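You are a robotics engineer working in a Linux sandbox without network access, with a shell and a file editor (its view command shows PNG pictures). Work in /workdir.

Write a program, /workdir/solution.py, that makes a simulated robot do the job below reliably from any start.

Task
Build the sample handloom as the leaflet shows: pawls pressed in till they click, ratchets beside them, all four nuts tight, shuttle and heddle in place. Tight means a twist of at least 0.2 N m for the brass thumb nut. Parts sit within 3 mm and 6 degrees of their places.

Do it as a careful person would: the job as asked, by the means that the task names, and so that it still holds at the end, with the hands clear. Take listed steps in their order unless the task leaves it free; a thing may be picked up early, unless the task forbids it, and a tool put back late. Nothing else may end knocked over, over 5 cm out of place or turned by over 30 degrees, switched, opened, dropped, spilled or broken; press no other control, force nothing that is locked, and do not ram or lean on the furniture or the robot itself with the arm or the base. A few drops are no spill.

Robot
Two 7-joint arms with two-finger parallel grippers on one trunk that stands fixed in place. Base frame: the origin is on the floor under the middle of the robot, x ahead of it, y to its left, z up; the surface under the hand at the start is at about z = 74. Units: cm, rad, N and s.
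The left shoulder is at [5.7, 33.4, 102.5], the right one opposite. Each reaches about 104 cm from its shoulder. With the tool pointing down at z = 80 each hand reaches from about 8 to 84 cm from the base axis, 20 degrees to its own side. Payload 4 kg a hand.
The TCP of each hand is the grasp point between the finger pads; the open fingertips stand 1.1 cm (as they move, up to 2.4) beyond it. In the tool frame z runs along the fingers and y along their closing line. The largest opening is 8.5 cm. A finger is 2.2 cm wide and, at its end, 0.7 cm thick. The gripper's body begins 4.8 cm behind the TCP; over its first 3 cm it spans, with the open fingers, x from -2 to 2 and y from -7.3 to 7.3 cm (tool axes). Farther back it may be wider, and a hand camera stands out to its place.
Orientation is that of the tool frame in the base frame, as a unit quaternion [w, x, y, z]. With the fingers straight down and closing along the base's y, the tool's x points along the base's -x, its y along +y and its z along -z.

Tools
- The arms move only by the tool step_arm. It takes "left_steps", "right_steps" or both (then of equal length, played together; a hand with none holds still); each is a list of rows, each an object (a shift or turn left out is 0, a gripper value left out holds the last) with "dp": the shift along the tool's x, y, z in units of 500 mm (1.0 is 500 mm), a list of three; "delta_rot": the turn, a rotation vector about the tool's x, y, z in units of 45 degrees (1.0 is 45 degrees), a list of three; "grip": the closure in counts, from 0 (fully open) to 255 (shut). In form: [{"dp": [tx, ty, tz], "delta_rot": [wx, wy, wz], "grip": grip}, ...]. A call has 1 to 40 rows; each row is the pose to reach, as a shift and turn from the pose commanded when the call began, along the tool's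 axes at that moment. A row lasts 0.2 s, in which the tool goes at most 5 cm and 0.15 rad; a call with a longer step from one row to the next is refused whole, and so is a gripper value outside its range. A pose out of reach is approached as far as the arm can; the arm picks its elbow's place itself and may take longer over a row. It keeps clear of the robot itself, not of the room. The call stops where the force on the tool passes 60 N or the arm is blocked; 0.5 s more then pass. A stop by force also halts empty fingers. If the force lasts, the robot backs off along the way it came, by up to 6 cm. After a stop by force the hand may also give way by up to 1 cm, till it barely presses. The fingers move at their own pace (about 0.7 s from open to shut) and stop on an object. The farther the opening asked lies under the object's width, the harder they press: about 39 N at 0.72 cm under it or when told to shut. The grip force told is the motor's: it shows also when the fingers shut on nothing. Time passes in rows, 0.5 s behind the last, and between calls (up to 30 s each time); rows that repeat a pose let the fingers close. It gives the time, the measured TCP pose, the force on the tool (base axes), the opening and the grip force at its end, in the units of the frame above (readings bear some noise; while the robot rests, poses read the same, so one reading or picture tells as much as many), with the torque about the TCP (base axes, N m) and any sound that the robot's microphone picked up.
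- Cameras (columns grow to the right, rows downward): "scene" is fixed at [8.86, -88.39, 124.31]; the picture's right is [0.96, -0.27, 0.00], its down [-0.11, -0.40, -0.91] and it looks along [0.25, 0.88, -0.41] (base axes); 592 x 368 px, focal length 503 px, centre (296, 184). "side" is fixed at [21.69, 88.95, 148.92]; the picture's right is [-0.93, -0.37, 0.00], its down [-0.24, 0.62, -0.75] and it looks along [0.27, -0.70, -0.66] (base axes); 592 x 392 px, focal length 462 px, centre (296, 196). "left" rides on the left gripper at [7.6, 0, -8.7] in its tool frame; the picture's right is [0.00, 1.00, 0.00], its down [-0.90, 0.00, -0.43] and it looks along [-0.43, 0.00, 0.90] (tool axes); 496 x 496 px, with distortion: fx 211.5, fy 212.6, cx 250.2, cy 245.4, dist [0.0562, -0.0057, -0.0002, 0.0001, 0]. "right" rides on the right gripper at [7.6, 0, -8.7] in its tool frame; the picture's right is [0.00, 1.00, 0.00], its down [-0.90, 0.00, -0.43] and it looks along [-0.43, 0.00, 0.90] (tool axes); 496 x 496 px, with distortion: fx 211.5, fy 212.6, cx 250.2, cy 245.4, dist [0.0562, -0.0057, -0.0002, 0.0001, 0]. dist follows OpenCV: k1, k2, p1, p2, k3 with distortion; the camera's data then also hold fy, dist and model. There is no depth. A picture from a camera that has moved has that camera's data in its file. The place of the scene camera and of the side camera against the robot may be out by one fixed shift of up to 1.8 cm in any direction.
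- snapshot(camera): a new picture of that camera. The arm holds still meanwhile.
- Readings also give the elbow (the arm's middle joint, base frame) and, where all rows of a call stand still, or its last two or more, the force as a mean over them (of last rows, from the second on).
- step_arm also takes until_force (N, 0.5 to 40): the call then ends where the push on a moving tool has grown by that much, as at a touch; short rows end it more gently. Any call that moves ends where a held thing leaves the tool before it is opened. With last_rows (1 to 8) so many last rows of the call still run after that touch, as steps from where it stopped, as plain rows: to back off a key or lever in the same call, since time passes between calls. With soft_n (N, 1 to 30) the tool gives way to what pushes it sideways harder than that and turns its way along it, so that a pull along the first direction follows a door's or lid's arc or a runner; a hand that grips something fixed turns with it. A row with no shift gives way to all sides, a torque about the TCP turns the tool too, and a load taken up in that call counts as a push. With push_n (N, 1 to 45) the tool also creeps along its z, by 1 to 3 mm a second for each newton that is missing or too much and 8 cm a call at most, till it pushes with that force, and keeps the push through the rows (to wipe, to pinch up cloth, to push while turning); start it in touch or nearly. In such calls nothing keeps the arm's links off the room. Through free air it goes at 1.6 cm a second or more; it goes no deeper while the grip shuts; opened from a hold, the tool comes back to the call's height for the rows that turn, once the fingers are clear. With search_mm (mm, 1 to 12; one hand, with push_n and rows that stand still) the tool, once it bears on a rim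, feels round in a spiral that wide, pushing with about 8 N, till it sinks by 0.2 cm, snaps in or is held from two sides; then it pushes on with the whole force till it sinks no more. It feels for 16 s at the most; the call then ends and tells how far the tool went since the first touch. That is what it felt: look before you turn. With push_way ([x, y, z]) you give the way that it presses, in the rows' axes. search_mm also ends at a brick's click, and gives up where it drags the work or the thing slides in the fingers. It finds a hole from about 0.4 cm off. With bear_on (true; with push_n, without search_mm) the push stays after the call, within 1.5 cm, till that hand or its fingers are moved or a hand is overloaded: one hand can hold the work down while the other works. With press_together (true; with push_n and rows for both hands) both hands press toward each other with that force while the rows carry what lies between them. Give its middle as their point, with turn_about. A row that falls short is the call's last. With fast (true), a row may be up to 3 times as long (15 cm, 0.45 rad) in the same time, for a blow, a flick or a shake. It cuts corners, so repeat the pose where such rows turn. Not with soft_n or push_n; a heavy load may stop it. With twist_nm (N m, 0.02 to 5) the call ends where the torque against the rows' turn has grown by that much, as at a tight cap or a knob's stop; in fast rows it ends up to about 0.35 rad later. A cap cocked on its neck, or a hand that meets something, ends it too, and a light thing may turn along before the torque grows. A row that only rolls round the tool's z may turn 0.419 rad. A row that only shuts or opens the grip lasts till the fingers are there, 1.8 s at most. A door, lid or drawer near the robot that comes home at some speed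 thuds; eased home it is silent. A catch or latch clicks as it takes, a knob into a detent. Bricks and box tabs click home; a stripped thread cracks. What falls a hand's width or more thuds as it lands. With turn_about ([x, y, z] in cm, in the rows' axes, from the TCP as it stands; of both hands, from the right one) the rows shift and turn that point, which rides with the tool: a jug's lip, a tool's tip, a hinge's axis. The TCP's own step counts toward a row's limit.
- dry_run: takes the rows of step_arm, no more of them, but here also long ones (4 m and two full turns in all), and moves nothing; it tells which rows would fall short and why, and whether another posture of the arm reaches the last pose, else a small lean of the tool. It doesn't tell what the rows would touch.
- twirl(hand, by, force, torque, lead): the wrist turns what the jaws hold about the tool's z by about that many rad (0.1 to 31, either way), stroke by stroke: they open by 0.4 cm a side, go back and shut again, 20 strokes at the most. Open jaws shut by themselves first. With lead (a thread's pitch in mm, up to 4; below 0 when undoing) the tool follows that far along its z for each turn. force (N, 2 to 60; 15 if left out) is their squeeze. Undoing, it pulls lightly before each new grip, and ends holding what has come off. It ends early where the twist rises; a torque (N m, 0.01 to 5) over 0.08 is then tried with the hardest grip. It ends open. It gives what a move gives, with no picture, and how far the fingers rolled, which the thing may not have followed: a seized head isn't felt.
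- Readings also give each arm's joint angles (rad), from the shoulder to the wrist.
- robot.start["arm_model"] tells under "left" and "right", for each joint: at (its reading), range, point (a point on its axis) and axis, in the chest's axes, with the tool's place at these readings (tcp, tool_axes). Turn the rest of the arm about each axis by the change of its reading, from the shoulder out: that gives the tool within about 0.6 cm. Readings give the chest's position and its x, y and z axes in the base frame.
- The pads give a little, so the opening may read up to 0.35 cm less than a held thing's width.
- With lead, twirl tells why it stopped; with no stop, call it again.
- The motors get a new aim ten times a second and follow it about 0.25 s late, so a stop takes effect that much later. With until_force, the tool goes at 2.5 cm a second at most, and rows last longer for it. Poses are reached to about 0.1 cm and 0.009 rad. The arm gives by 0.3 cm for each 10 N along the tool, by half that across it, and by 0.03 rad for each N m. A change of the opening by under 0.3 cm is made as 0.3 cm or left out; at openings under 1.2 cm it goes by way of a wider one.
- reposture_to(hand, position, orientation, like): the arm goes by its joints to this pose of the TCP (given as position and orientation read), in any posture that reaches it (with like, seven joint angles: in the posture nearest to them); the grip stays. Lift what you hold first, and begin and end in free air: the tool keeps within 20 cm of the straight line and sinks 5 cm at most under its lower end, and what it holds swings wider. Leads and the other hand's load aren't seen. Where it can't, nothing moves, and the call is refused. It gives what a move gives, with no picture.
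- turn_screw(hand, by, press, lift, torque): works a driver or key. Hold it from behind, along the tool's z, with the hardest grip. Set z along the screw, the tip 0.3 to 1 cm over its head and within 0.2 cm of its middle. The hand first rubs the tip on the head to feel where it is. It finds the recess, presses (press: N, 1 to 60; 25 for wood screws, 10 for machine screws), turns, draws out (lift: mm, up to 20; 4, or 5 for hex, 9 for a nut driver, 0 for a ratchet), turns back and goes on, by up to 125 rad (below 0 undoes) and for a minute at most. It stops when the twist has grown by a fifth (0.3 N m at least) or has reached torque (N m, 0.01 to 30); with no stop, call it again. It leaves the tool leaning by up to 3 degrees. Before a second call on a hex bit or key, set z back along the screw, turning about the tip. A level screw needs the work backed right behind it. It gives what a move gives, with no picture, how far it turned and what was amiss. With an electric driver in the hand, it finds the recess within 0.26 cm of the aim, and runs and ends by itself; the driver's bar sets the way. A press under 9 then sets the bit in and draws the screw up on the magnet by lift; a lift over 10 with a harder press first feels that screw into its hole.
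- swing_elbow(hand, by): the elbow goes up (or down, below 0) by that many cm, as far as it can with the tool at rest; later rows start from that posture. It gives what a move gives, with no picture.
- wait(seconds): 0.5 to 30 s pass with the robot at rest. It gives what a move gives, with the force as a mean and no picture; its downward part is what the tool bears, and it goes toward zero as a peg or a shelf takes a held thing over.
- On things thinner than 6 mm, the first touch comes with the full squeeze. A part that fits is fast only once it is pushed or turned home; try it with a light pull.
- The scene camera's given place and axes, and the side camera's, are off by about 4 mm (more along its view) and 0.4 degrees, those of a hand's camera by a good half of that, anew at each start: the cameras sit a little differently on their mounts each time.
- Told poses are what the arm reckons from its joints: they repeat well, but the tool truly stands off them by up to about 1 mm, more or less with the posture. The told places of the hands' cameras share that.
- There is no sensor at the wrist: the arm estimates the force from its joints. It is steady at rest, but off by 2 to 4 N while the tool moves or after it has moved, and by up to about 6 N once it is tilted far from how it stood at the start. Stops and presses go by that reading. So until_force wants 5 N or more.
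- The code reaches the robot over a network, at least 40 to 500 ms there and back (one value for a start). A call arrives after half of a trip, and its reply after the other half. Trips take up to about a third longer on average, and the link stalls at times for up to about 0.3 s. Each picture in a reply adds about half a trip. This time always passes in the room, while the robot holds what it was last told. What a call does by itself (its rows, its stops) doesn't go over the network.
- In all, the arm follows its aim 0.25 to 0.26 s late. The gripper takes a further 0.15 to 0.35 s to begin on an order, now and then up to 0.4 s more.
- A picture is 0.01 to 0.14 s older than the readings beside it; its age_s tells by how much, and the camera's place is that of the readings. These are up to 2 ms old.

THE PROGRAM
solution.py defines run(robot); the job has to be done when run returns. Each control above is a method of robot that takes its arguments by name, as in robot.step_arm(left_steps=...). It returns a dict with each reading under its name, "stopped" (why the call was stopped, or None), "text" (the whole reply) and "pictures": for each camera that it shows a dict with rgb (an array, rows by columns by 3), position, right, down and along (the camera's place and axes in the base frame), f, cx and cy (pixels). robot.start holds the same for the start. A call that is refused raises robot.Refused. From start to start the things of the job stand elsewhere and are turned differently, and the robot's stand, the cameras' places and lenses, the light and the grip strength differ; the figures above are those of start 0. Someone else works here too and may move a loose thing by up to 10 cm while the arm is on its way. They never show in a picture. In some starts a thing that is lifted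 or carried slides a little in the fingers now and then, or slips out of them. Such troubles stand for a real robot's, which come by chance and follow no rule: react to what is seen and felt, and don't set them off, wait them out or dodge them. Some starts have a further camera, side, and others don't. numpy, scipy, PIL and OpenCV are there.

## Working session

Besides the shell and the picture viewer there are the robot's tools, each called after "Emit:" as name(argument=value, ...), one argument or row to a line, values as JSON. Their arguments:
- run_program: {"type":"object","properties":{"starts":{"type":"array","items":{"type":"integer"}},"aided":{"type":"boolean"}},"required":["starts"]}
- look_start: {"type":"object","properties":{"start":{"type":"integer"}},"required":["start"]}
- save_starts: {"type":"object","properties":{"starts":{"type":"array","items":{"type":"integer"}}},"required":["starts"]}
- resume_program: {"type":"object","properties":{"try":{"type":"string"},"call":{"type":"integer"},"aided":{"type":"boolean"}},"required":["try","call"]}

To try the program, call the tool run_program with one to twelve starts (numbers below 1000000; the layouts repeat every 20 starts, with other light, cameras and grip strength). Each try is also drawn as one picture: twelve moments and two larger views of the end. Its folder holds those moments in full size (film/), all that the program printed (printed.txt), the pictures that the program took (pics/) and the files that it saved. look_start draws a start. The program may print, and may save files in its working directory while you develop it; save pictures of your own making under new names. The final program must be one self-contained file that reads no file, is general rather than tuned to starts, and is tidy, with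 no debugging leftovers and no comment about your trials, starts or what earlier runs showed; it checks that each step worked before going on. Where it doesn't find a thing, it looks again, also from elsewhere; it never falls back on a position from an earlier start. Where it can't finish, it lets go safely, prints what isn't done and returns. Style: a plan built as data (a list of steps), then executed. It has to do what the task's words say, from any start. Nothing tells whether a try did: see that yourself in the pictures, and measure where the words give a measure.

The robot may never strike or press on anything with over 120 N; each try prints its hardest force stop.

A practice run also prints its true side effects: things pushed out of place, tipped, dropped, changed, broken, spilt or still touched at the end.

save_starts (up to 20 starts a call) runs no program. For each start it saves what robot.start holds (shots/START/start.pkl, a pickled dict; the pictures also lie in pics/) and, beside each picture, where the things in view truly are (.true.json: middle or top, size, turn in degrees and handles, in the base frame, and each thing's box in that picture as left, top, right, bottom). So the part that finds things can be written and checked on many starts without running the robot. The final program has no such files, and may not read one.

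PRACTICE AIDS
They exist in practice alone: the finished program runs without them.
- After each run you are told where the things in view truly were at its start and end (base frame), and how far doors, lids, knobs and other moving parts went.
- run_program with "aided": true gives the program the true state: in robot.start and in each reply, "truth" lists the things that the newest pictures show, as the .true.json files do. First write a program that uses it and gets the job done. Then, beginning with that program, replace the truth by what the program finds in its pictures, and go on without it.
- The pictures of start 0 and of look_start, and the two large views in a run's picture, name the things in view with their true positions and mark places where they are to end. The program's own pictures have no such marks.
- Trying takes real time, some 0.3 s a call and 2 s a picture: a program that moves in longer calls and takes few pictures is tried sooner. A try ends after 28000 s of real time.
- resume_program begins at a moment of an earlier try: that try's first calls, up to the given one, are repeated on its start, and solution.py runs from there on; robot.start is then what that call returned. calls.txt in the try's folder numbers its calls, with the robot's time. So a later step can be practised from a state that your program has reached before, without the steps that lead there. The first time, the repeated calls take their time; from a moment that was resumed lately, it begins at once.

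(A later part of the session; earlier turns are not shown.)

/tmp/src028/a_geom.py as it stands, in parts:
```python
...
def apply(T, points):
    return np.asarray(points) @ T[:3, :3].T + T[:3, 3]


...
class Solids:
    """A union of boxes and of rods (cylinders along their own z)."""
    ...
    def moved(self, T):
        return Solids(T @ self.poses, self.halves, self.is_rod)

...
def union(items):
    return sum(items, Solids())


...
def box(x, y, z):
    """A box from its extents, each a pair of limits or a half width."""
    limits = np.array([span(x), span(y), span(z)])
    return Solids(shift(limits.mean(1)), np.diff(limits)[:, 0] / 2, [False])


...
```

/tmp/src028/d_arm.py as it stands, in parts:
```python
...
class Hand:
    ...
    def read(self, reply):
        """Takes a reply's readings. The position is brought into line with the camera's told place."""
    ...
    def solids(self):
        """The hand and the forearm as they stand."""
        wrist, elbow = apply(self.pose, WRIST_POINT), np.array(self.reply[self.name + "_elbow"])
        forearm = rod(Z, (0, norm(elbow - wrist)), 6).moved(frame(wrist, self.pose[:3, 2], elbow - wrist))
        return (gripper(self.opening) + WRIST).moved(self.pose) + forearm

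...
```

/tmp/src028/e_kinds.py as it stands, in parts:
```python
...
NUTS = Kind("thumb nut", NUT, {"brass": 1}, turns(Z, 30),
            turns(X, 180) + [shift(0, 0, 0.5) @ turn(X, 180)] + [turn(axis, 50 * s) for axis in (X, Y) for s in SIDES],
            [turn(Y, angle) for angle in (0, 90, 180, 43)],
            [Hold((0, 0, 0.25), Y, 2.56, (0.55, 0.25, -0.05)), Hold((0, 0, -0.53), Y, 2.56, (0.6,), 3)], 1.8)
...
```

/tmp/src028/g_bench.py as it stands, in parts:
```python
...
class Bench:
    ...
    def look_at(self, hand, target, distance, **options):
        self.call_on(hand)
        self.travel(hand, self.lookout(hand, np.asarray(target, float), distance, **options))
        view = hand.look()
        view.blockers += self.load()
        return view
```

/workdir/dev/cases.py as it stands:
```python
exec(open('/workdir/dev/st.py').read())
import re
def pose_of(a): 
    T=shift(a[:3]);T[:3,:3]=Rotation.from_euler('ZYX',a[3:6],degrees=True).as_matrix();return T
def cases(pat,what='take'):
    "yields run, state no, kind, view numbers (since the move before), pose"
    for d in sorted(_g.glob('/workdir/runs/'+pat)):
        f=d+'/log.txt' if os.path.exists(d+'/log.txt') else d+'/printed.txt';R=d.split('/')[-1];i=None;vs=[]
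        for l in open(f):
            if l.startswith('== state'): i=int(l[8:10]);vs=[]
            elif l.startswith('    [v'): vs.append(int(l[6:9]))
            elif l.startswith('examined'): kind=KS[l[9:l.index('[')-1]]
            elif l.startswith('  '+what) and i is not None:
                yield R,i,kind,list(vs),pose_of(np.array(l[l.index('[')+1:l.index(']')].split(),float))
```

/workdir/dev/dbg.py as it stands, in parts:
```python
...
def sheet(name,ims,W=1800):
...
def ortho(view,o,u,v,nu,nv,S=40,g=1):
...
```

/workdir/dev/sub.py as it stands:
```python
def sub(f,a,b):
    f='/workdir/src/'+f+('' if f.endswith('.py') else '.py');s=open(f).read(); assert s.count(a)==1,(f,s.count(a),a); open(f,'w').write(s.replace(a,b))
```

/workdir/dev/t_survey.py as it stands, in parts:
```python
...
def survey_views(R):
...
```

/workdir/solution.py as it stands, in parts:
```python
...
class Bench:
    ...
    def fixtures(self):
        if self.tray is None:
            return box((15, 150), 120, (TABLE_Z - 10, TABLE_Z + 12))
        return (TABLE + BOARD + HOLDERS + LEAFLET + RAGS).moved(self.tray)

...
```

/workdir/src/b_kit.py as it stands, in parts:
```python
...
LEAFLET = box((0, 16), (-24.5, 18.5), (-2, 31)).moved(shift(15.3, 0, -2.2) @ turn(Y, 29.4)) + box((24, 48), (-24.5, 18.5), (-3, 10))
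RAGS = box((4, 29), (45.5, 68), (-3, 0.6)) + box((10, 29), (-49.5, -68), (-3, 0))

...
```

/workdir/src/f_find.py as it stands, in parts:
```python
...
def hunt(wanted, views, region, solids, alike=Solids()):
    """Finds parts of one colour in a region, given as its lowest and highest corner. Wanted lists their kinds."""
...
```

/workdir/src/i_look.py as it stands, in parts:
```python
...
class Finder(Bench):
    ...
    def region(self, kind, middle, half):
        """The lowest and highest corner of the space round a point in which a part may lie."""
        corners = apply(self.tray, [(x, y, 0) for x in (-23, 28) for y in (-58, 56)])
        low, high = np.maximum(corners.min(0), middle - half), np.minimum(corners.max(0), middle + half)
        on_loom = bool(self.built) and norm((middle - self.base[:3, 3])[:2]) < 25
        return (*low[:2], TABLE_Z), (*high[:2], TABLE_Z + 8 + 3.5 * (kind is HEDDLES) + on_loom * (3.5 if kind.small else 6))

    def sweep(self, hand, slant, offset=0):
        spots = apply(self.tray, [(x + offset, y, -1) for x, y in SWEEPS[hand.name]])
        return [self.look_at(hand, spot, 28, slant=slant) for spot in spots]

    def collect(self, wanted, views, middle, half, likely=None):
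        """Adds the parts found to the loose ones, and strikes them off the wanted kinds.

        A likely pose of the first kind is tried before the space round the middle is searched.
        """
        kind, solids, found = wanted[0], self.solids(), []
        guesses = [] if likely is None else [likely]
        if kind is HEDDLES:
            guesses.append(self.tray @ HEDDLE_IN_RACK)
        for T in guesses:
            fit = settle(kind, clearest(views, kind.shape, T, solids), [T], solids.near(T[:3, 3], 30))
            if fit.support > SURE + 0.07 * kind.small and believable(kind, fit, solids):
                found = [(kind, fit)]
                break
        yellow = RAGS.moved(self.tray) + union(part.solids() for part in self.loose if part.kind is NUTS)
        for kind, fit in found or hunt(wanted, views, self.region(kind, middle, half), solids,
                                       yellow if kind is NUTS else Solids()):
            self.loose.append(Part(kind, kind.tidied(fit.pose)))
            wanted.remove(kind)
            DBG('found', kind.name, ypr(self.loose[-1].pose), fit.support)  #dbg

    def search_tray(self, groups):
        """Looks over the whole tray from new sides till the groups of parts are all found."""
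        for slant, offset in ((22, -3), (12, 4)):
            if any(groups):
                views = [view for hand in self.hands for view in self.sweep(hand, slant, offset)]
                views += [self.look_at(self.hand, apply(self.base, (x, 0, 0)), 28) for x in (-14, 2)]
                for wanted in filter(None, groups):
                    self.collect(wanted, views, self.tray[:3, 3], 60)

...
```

```bash
cd /workdir; cat > /tmp/e.py <<'E'
exec(open('/workdir/dev/sub.py').read())
sub('i_look','''        yellow = RAGS.moved(self.tray) + union(part.solids() for part in self.loose if part.kind is NUTS)
        for kind, fit in found or hunt(wanted, views, self.region(kind, middle, half), solids,
                                       yellow if kind is NUTS else Solids()):''','''        alike = self.yellow_things() if kind is NUTS else Solids()
        for kind, fit in found or hunt(wanted, views, self.region(kind, middle, half), solids, alike):''')
sub('i_look','''    def sweep(self, hand, slant, offset=0):''','''    def yellow_things(self):
        """The rags and the nuts that are known."""
        loose, built = (union(part.solids() for part in parts if part.kind is NUTS) for parts in (self.loose, self.built))
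        return RAGS.moved(self.tray) + loose + built.moved(self.base)

    def sweep(self, hand, slant, offset=0):''')
sub('i_look','''                views = [view for hand in self.hands for view in self.sweep(hand, slant, offset)]
                views += [self.look_at(self.hand, apply(self.base, (x, 0, 0)), 28) for x in (-14, 2)]
''','''                views = []
                for hand in self.hands:
                    views += self.sweep(hand, slant, offset)
                    views += [self.look_at(hand, apply(self.base, (x, y * hand.side, 0)), 28) for x, y in ((13, 8), (-5, 4))]
''')
E
python3 /tmp/e.py; time OMP_NUM_THREADS=1 python3 -W ignore dev/t_survey.py '02[678]_*' nut
```

```text
Traceback (most recent call last):
  File "/workdir/dev/t_survey.py", line 21, in <module>
    R=d.split('/')[-1];k=int(R.split('start')[1])%20;b,VS=survey_views(R);G=gt(k);o=[];t0=time.process_time()
                                                          ~~~~~~~~~~~~^^^
  File "/workdir/dev/t_survey.py", line 4, in survey_views
    b=state(R,0);out={};vs=[];H={h.name:h for h in b.hands}
  File "<string>", line 4, in state
FileNotFoundError: [Errno 2] No such file or directory: '/workdir/runs/026_start142/state00.pkl'

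real	0m0.722s
user	0m0.603s
sys	0m0.058s
```

```bash
cd /workdir; time OMP_NUM_THREADS=1 python3 -W ignore dev/t_survey.py '02[78]_*' nut; for r in runs/027_*; do echo $r $(sed '/== state00/q' $r/log.txt | grep 'found thumb' | awk '{print $NF}'); done
```

```text
027_start162 .71 .75 .75 .64 6s
027_start163 .73 .66 .79 .49 7s
027_start164 .77 .74 .74 .79 4s
027_start167 .78 .78 .85 .79 3s
027_start168 .82 .79 .74 .79 3s
027_start169 .75 .74 .78 .75 4s
027_start170 .75 .71 .70 !thumb nut 0.15/43 t43~53 .59 5s
027_start172 .80 .75 .76 .80 4s
027_start173 .76 .74 !thumb nut 0.11/0 t0~10 .71 .78 4s
027_start175 .78 .76 .82 .81 4s
027_start180 .78 .82 .84 .81 4s
027_start181 .79 .81 .74 .88 6s
028_start182 .74 .78 .77 .62 10s
028_start183 .81 .83 .85 .77 4s
028_start184 .72 .68 .72 .74 5s
028_start185 .80 .72 .72 .64 4s
028_start186 .80 .74 .79 .73 4s
028_start187 .83 .81 .85 .89 4s
028_start188 .75 .81 .80 .78 4s
028_start190 .83 .82 .81 .82 3s
028_start193 .79 .77 .72 .79 4s
runs/027_start162 0.71 0.75 0.75 0.65
runs/027_start163 0.73 0.78 0.66 0.48
runs/027_start164 0.82 0.74 0.74 0.79
runs/027_start167 0.77 0.78 0.85 0.78
runs/027_start168 0.81 0.78 0.74 0.80
runs/027_start169 0.75 0.74 0.78 0.75
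runs/027_start170 0.76 0.71 0.71 0.59
runs/027_start172 0.80 0.75 0.76 0.84
runs/027_start173 0.76 0.74 0.71 0.78
runs/027_start175 0.78 0.82 0.81 0.76
runs/027_start180 0.78 0.82 0.84 0.81
runs/027_start181 0.78 0.81 0.63 0.89
real	1m43.904s
user	1m38.754s
sys	0m0.492s
```

```bash
cd /workdir; cat > /tmp/t.py <<'E'
lib=1;exec(open('/workdir/dev/t_survey.py').read())
ims=[];ims2=[]
for R in ['027_start162','027_start163','027_start167','027_start168','027_start170','027_start175','028_start184','028_start186']:
    b,VS=survey_views(R)
    o=apply(b.tray,(15,55,-1.4));ims.append(ortho(VS['left'][-2],o,b.tray[:3,0],b.tray[:3,1],36,30,12,5))
    o=apply(b.tray,(15,-55,-1.4));ims2.append(ortho(VS['right'][-2],o,b.tray[:3,0],b.tray[:3,1],36,30,12,5))
sheet('a',ims+ims2)
E
OMP_NUM_THREADS=1 python3 -W ignore /tmp/t.py
```

```text
(no output)
```

View /workdir/v/a.png

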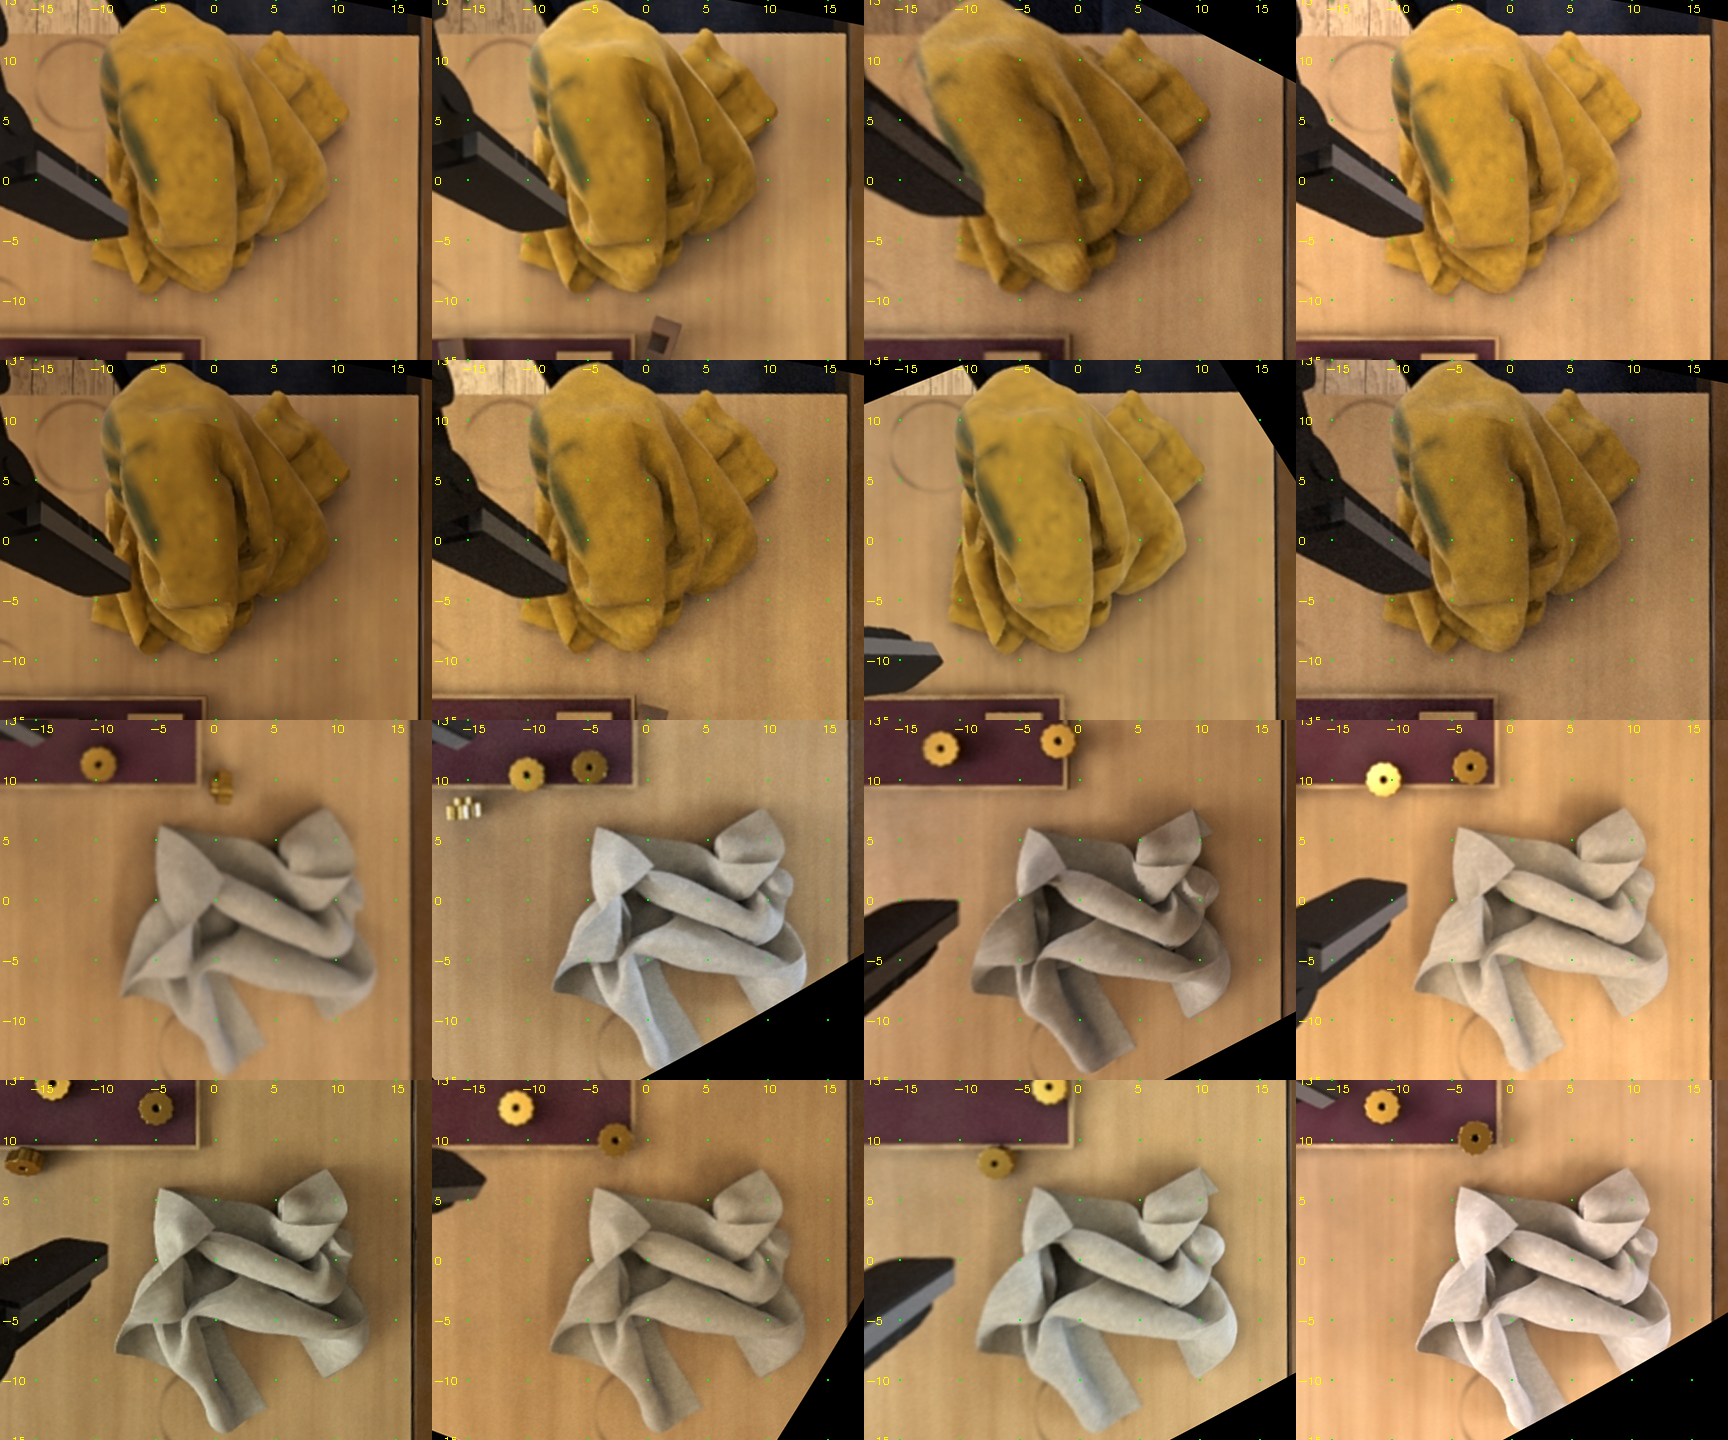

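```bash
cd /workdir; cat > /tmp/e.py <<'E'
exec(open('/workdir/dev/sub.py').read())
sub('b_kit','RAGS = box((4, 29), (45.5, 68), (-3, 0.6)) + box((10, 29), (-49.5, -68), (-3, 0))','YELLOW_RAG, GREY_RAG = box((4, 29), (45.5, 68), (-3, 0.6)), box((10, 29), (-49.5, -68), (-3, 0))')
sub('g_bench','LEAFLET + RAGS)','LEAFLET + YELLOW_RAG + GREY_RAG)')
sub('i_look','"""The rags and the nuts that are known."""','"""The known things that have the colour of brass."""')
sub('i_look','return RAGS.moved','return YELLOW_RAG.moved')
E
python3 /tmp/e.py; grep -n RAGS src/* dev/*.py; dev/final.sh; wc solution.py; awk 'length>120{print FILENAME":"NR": "length}' solution.py | wc -l; awk 'length>120{print NR": "length": "$0}' solution.py; python3 -m pyflakes solution.py 2>&1 | head; cat src/a_geom.py
```

```text
dev/t_hunt.py:8:    T=shift(C);sol=(TABLE+BOARD+HOLDERS+LEAFLET+RAGS+BASE.solids).moved(T);G=gt(k)
dev/t_top.py:14:    s=(BOARD+HOLDERS+LEAFLET+RAGS+BASE.solids).moved(B)+union(sh.solids.moved(T@turn(X,90) if n=='post' and tl>60 else T) for n,sh,T,tl in G)
  2422  14538 117882 solution.py
27
243: 130:         return [shift(step * self.long_axis) for step in ((0, -0.6, 0.6, -1.2, 1.2, -1.9, 1.9) if self.long_axis.any() else (0,))]
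306: 125:         for x0, x1, top in ((1.25, 2.35, 2.5), (2.35, 5.27, 1.9), (5.27, 9.36, 2.5), (9.36, 10.64, 1.6), (10.64, 12.2, 2.5)):
351: 124:     (-16.3, -21.2, 0.5, 1.6, 0.9), (6.7, -21.2, 0.5, 1.6, 0.9), (-16.3, -28.9, 0.5, 1.6, 0.9), (6.7, -28.9, 0.5, 1.6, 0.9)))
353: 132: LEAFLET = box((0, 16), (-24.5, 18.5), (-2, 31)).moved(shift(15.3, 0, -2.2) @ turn(Y, 29.4)) + box((24, 48), (-24.5, 18.5), (-3, 10))
884: 128:                                 [Hold((0, y, 0), X, 3.05, (0.9, 0.5), abs(y + 2)) for y in (-2, -7, 4)], 1.6, rod(Y, 8.4, 1.53))
894: 122: POSTS = Kind("heddle block", POST, DARK, SAME, [shift(0, 0, 0.65) @ T @ shift(0, 0, -0.65) for T in HALF_TURNS], ANY_FACE,
899: 125:                 [Hold((0, y, 0), X, 2.6, (0.55, 0.3), y) for y in (0, 4, 7.5, 11.5)] + [Hold((0, 6, 0), Z, 1.25, (0.3,), 8)],
901: 128: HEDDLES = Kind("heddle", HEDDLE, {"grey": 1, "cream": 1, "dark wood": 0.6, "pale wood": 0.15}, HALF_TURNS, SAME, ANY_FACE[:4:3],
902: 130:                [Hold((0, 0, 3.7), X, 1.2, (0.7,)), Hold((0, 7, 3.7), X, 1.2, (0.7,), 6), Hold((0, 6.5, 3.7), Z, 1.4, (-0.2,), 4)],
992: 122:         """The best score and pose, level unless it may be tilting, from random tries that are improved round by round."""
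1339: 123:         for yaw, pitch, roll, farther in itertools.product(range(0, 360, 30), (-35, -18, 0, 18), (-24, 0, 24), (0, 5, 11)):
1469: 128:             self.known[key] = min((crowding(solids, T, opening) + 0.3 * rank, opening) for rank, opening in enumerate(openings))
1506: 129:                 cost, i, opening = self.easiest(hand, picks, first + 0.3 * turning(picks, hand.pose), (width + 1.4, width + 0.8),
1554: 126:                 if things.room(skin) > 1 and BOARD.moved(tray).distance(skin * (1, 1, 0) + Z * (TABLE_Z + 0.4)).max() < -0.39:
1592: 123:                 return Planner(self.bench, Part(kind, move.end), self.part, hands=[taker], holder=holder).to_seat(seat, 14)
1618: 124:         tip += way * ((rear @ way).min() - tip @ way - PUSH_GAP) - Z * min(0.6, self.solids.floors().distance(tip)[0] - 0.3)
1619: 136:         tools = np.array([frame(tip, np.cross(Z, way), Z) @ turn(Y, pitch) @ turn(X, roll) @ around @ DOWN @ shift(0, 0, -finger_tip(0))
1622: 136:         costs = leaning(tools, 30, 62) + [max(crowding(self.solids, shift(share * step) @ T, 0) for share in (0.5, 1.2)) for T in tools]
1637: 123:             jammed = min(things.room(skin), 0) - min(things.room(skin + share * step, enough=0) for share in (0.3, 0.6, 1))
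1702: 125:         return (*low[:2], TABLE_Z), (*high[:2], TABLE_Z + 8 + 3.5 * (kind is HEDDLES) + on_loom * (3.5 if kind.small else 6))
1706: 122:         loose, built = (union(part.solids() for part in parts if part.kind is NUTS) for parts in (self.loose, self.built))
1739: 125:                     views += [self.look_at(hand, apply(self.base, (x, y * hand.side, 0)), 28) for x, y in ((13, 8), (-5, 4))]
1884: 123:     It slides down till it stands off its seat by so much. It counts as down within the slack, as in place within the play.
1993: 125:             fit = best_of(fit_pose([view], held.trace, pivot @ jolt @ inv(pivot) @ T, hold=hold, reaches=(10, 7, 5, 3, 2, 2))
2037: 121:         tools = [self.tool_for(rims @ shift(x, y, z) @ turn(X, -pitch) @ turn(Y, -lean) @ inv(edge) @ at_height(seat, 0))
2351: 127:         steps = [np.array((x, y, 0)) for x in np.arange(-3.3, 0.1, 0.3) for y in np.arange(-3, 3.1, 0.5) if np.hypot(x, y) < 4]
2400: 126:     *(Step(f"{end} {flank} nut", NUTS, shift(s * STUD_X, t * STUD_Y, 7.2), play=0.35, stands_off=0.62, secure=Builder.tighten)
python3.13: No module named pyflakes
"""Builds the sample handloom from its kit with two arms and their hand cameras.

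Lengths are in cm, angles in degrees unless named otherwise; a pose is a 4 x 4 matrix.
"""
import contextlib
import copy
import functools
import itertools
from dataclasses import dataclass, replace

import cv2
import numpy as np
from scipy.spatial import KDTree
from scipy.spatial.transform import Rotation

# ---------------------------------------------------------------- poses and solids

X, Y, Z = np.eye(3)
norm = np.linalg.norm
inv = np.linalg.inv


def unit(v):
    return v / np.maximum(norm(v, axis=-1, keepdims=True), 1e-9)


def shift(*xyz):
    T = np.eye(4)
    T[:3, 3] = np.ravel(xyz)
    return T


def spin(rotvec):
    T = np.eye(4)
    T[:3, :3] = cv2.Rodrigues(np.asarray(rotvec, float))[0]
    return T


def turn(axis, degrees):
    return spin(np.radians(degrees) * np.asarray(axis, float))


def frame(origin, y, z):
    """The pose with this origin and z axis whose y axis is nearest to y."""
    T = shift(origin)
    z = unit(np.asarray(z, float))
    x = unit(np.cross(y, z))
    T[:3, :3] = np.column_stack([x, np.cross(z, x), z])
    return T


def apply(T, points):
    return np.asarray(points) @ T[:3, :3].T + T[:3, 3]


def rotvec_between(A, B):
    """The turn from A to B about A's axes, in rad."""
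    return Rotation.from_matrix(A[:3, :3].T @ B[:3, :3]).as_rotvec()


def gap(A, B):
    """Distance and angle between two poses."""
    return norm(A[:3, 3] - B[:3, 3]), np.degrees(norm(rotvec_between(A, B)))


def blend(A, B, share):
    T = A @ spin(share * rotvec_between(A, B))
    T[:3, 3] = A[:3, 3] + share * (B[:3, 3] - A[:3, 3])
    return T


def nudged(T, twist):
    """T turned about its own origin (rad) and shifted, both along the room's axes."""
    out = spin(twist[:3]) @ T
    out[:3, 3] = T[:3, 3] + twist[3:]
    return out


def at_height(T, z):
    return shift(0, 0, z - T[2, 3]) @ T


def tilt_of(axis):
    return np.degrees(np.arccos(np.clip(axis[2], -1, 1)))


class Solids:
    """A union of boxes and of rods (cylinders along their own z)."""

    def __init__(self, poses=(), halves=(), is_rod=()):
        self.poses = np.asarray(poses, float).reshape(-1, 4, 4)
        self.halves = np.asarray(halves, float).reshape(-1, 3)
        self.is_rod = np.asarray(is_rod, bool)

    def __len__(self):
        return len(self.halves)

    def __add__(self, other):
        return Solids(np.concatenate([self.poses, other.poses]), np.concatenate([self.halves, other.halves]),
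                      np.concatenate([self.is_rod, other.is_rod]))

    def __getitem__(self, keep):
        return Solids(self.poses[keep], self.halves[keep], self.is_rod[keep])

    def moved(self, T):
        return Solids(T @ self.poses, self.halves, self.is_rod)

    def local(self, points):
        return (points[None] - self.poses[:, None, :3, 3]) @ self.poses[:, :3, :3]

    def distances(self, points):
        """Signed distance from each solid (rows) to each point (columns)."""
        p = np.abs(self.local(np.atleast_2d(points)))
        q = p - self.halves[:, None]
        rod = self.is_rod
        q[rod, :, 0] = np.hypot(p[rod, :, 0], p[rod, :, 1]) - self.halves[rod, :1]
        q[rod, :, 1] = -1e3
        return np.sqrt((np.maximum(q, 0) ** 2).sum(2)) + np.minimum(q.max(2), 0)

    def distance(self, points):
        return self.distances(points).min(0, initial=1e3)

    def floors(self, wanted=True):
        """The wide flat solids that things lie on, or all the others."""
        return self[(self.halves[:, :2].min(1) > 15) == wanted]

    def near(self, point, radius):
        return self[self.distances(point)[:, 0] < radius]

    def room(self, points, extra=0.0, enough=2.5):
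        """The least distance from the points to a solid, less their extra; larger ones count as enough."""
        low, high = points.min(0), points.max(0)
        reach = np.einsum("nij,nj->ni", np.abs(self.poses[:, :3, :3]), self.halves) + enough + np.max(extra)
        centres = self.poses[:, :3, 3]
        close = ((centres + reach > low) & (centres - reach < high)).all(1)
        if not close.any():
            return enough
        inside = ((points > (centres - reach)[close].min(0)) & (points < (centres + reach)[close].max(0))).all(1)
        return (self[close].distance(points[inside]) - (extra + np.zeros(len(points)))[inside]).min(initial=enough)

    def hides(self, points, eye, slack=0.03):
        """Which points a solid hides from the eye."""
        eyes = self.local(eye[None])[:, 0]
        along = (self.poses[:, :3, 3] - eye) @ unit(points - eye).T
        i, j = np.nonzero(along ** 2 > (eyes ** 2 - (self.halves + 0.2) ** 2).sum(1)[:, None])
        o = np.einsum("ni,nij->jn", points[j] - self.poses[i, :3, 3], self.poses[i, :3, :3])
        d, half = eyes[i].T - o, self.halves[i].T - slack
        d[np.abs(d) < 1e-9] = 1e-9
        a, b = (-half - o) / d, (half - o) / d
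        enter, leave = np.minimum(a, b).max(0, initial=0), np.maximum(a, b).min(0, initial=1)
        nearest = np.clip(-(o * d)[:2].sum(0) / (d * d)[:2].sum(0), enter, leave)
        hit = (enter < leave) & (~self.is_rod[i] | (norm((o + nearest * d)[:2], axis=0) < half[0]))
        return np.bincount(j[hit], minlength=len(points)) > 0

    def skin(self, step):
        """Points on the outside, about a step apart."""
        out = []
        for T, half, rod in zip(self.poses, self.halves, self.is_rod):
            axes = [np.linspace(-h, h, int(np.ceil(2 * h / step)) + 1) for h in half]
            p = np.stack(np.meshgrid(*axes), -1).reshape(-1, 3)
            p = p[(np.abs(p) > half - 1e-6).any(1)]
            if rod:
                p[:, :2] = unit(p[:, :2]) * np.abs(p[:, :2]).max(1, keepdims=True)
            out.append(apply(T, p))
        out = np.concatenate(out)
        return out[self.distance(out) > -0.05]


def union(items):
    return sum(items, Solids())


def span(extent):
    return np.array([-extent, extent] if np.isscalar(extent) else sorted(extent), float)


def box(x, y, z):
    """A box from its extents, each a pair of limits or a half width."""
    limits = np.array([span(x), span(y), span(z)])
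    return Solids(shift(limits.mean(1)), np.diff(limits)[:, 0] / 2, [False])


def rod(axis, extent, radius, through=(0, 0, 0)):
    low, high = span(extent)
    T = frame(np.add(through, axis * (low + high) / 2), np.roll(axis, -1), axis)
    return Solids(T, [radius, radius, (high - low) / 2], [True])


def bar(a, b, half_x, half_y):
    """A box from point a to point b, both in a plane of constant x."""
    a, b = np.array(a, float), np.array(b, float)
    return Solids(frame((a + b) / 2, np.cross(b - a, X), b - a), [half_x, half_y, norm(b - a) / 2], [False])


def circle(T, radius, step):
    angle = np.linspace(0, 2 * np.pi, max(12, int(2 * np.pi * radius / step)), endpoint=False)
    c, s, o = np.cos(angle), np.sin(angle), np.zeros_like(angle)
    return apply(T, radius * np.c_[c, s, o]), np.c_[-s, c, o] @ T[:3, :3].T


def holes(radius, *centres):
    return [circle(shift(centre), radius, 0.1) for centre in centres]


def ring(quarter, z, step):
    """Points and tangents of a level outline that is the same in all four quarters, from the corners of one."""
    points, tangents = [], []
    for signs in itertools.product((-1, 1), repeat=2):
        corners = np.c_[np.multiply(quarter, signs), np.full(len(quarter), z)]
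        for a, b in zip(corners, corners[1:]):
            count = max(3, round(norm(b - a) / step))
            points.append(a + np.outer((np.arange(count) + 0.5) / count, b - a))
            tangents.append(np.tile(unit(b - a), (count, 1)))
    return np.concatenate(points), np.concatenate(tangents)


class Shape:
    """A rigid thing: its solids, and points on their edges and on further lines that mark it.

    Faint is the share of those points that hardly show in a picture.
    """

    def __init__(self, solids, marks=(), step=0.35, sharp=True, faint=0.0):
        self.solids, self.step, self.faint = solids, step, faint
        self.skin = solids.skin(0.6)
        self.size = norm(self.skin, axis=1).max()
        extents = np.ptp(self.skin, axis=0)
        self.long_axis = np.eye(3)[extents.argmax()] * (extents.max() > max(20, 2 * np.median(extents)))
        found = list(marks) + [self._edges_of(i) for i in range(len(solids)) if sharp]
        self.points, self.tangents = (np.concatenate(column) for column in zip(*found))

    @staticmethod
    def joined(members):
        """One shape from several, each given with its pose."""
        whole = copy.copy(members[0][0])
        whole.solids = union(shape.solids.moved(T) for shape, T in members)
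        whole.points = np.concatenate([apply(T, shape.points) for shape, T in members])
        whole.tangents = np.concatenate([shape.tangents @ T[:3, :3].T for shape, T in members])
        return whole

    def slides(self):
        """Shifts along a long shape, which its long edges hardly show."""
        return [shift(step * self.long_axis) for step in ((0, -0.6, 0.6, -1.2, 1.2, -1.9, 1.9) if self.long_axis.any() else (0,))]

    def _edges_of(self, i):
        T, half = self.solids.poses[i], self.solids.halves[i]
        if self.solids.is_rod[i]:
            ends = [circle(T @ shift(0, 0, side * half[2]), half[0], self.step) for side in (-1, 1)]
            return [np.concatenate(column) for column in zip(*ends)]
        points, tangents = [], []
        for a, sb, sc in itertools.product(range(3), (-1, 1), (-1, 1)):
            b, c = (a + 1) % 3, (a + 2) % 3
            count = max(1, round(2 * half[a] / self.step))
            p = np.zeros((count, 3))
            p[:, a] = half[a] * ((2 * np.arange(count) + 1) / count - 1)
            p[:, b], p[:, c] = sb * half[b], sc * half[c]
            p = apply(T, p)
            filled = sum(self.solids.distance(p + 0.01 * (u * T[:3, b] + v * T[:3, c])) < 0
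                         for u, v in itertools.product((-1, 1), repeat=2))
            p = p[filled % 2 == 1]
            points.append(p)
            tangents.append(np.tile(T[:3, a], (len(p), 1)))
        return np.concatenate(points), np.concatenate(tangents)

    def outline(self, eye):
        """Edge points and their tangents that show from the eye, in the shape's frame."""
        points, tangents = [self.points], [self.tangents]
        rods = self.solids[self.solids.is_rod]
        for T, (radius, _, half), e in zip(rods.poses, rods.halves, rods.local(eye[None])[:, 0]):
            count = max(1, round(2 * half / self.step))
            z = half * ((2 * np.arange(count) + 1) / count - 1)
            spread = np.arccos(min(1, radius / max(norm(e[:2]), 1e-6)))
            for angle in np.arctan2(e[1], e[0]) + np.array([-spread, spread]):
                points.append(apply(T, np.outer(z, Z) + radius * np.array([np.cos(angle), np.sin(angle), 0])))
                tangents.append(np.tile(T[:3, 2], (count, 1)))
        points, tangents = np.concatenate(points), np.concatenate(tangents)
        shows = ~self.solids.hides(points, eye, 0.01)
        return points[shows], tangents[shows]
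```

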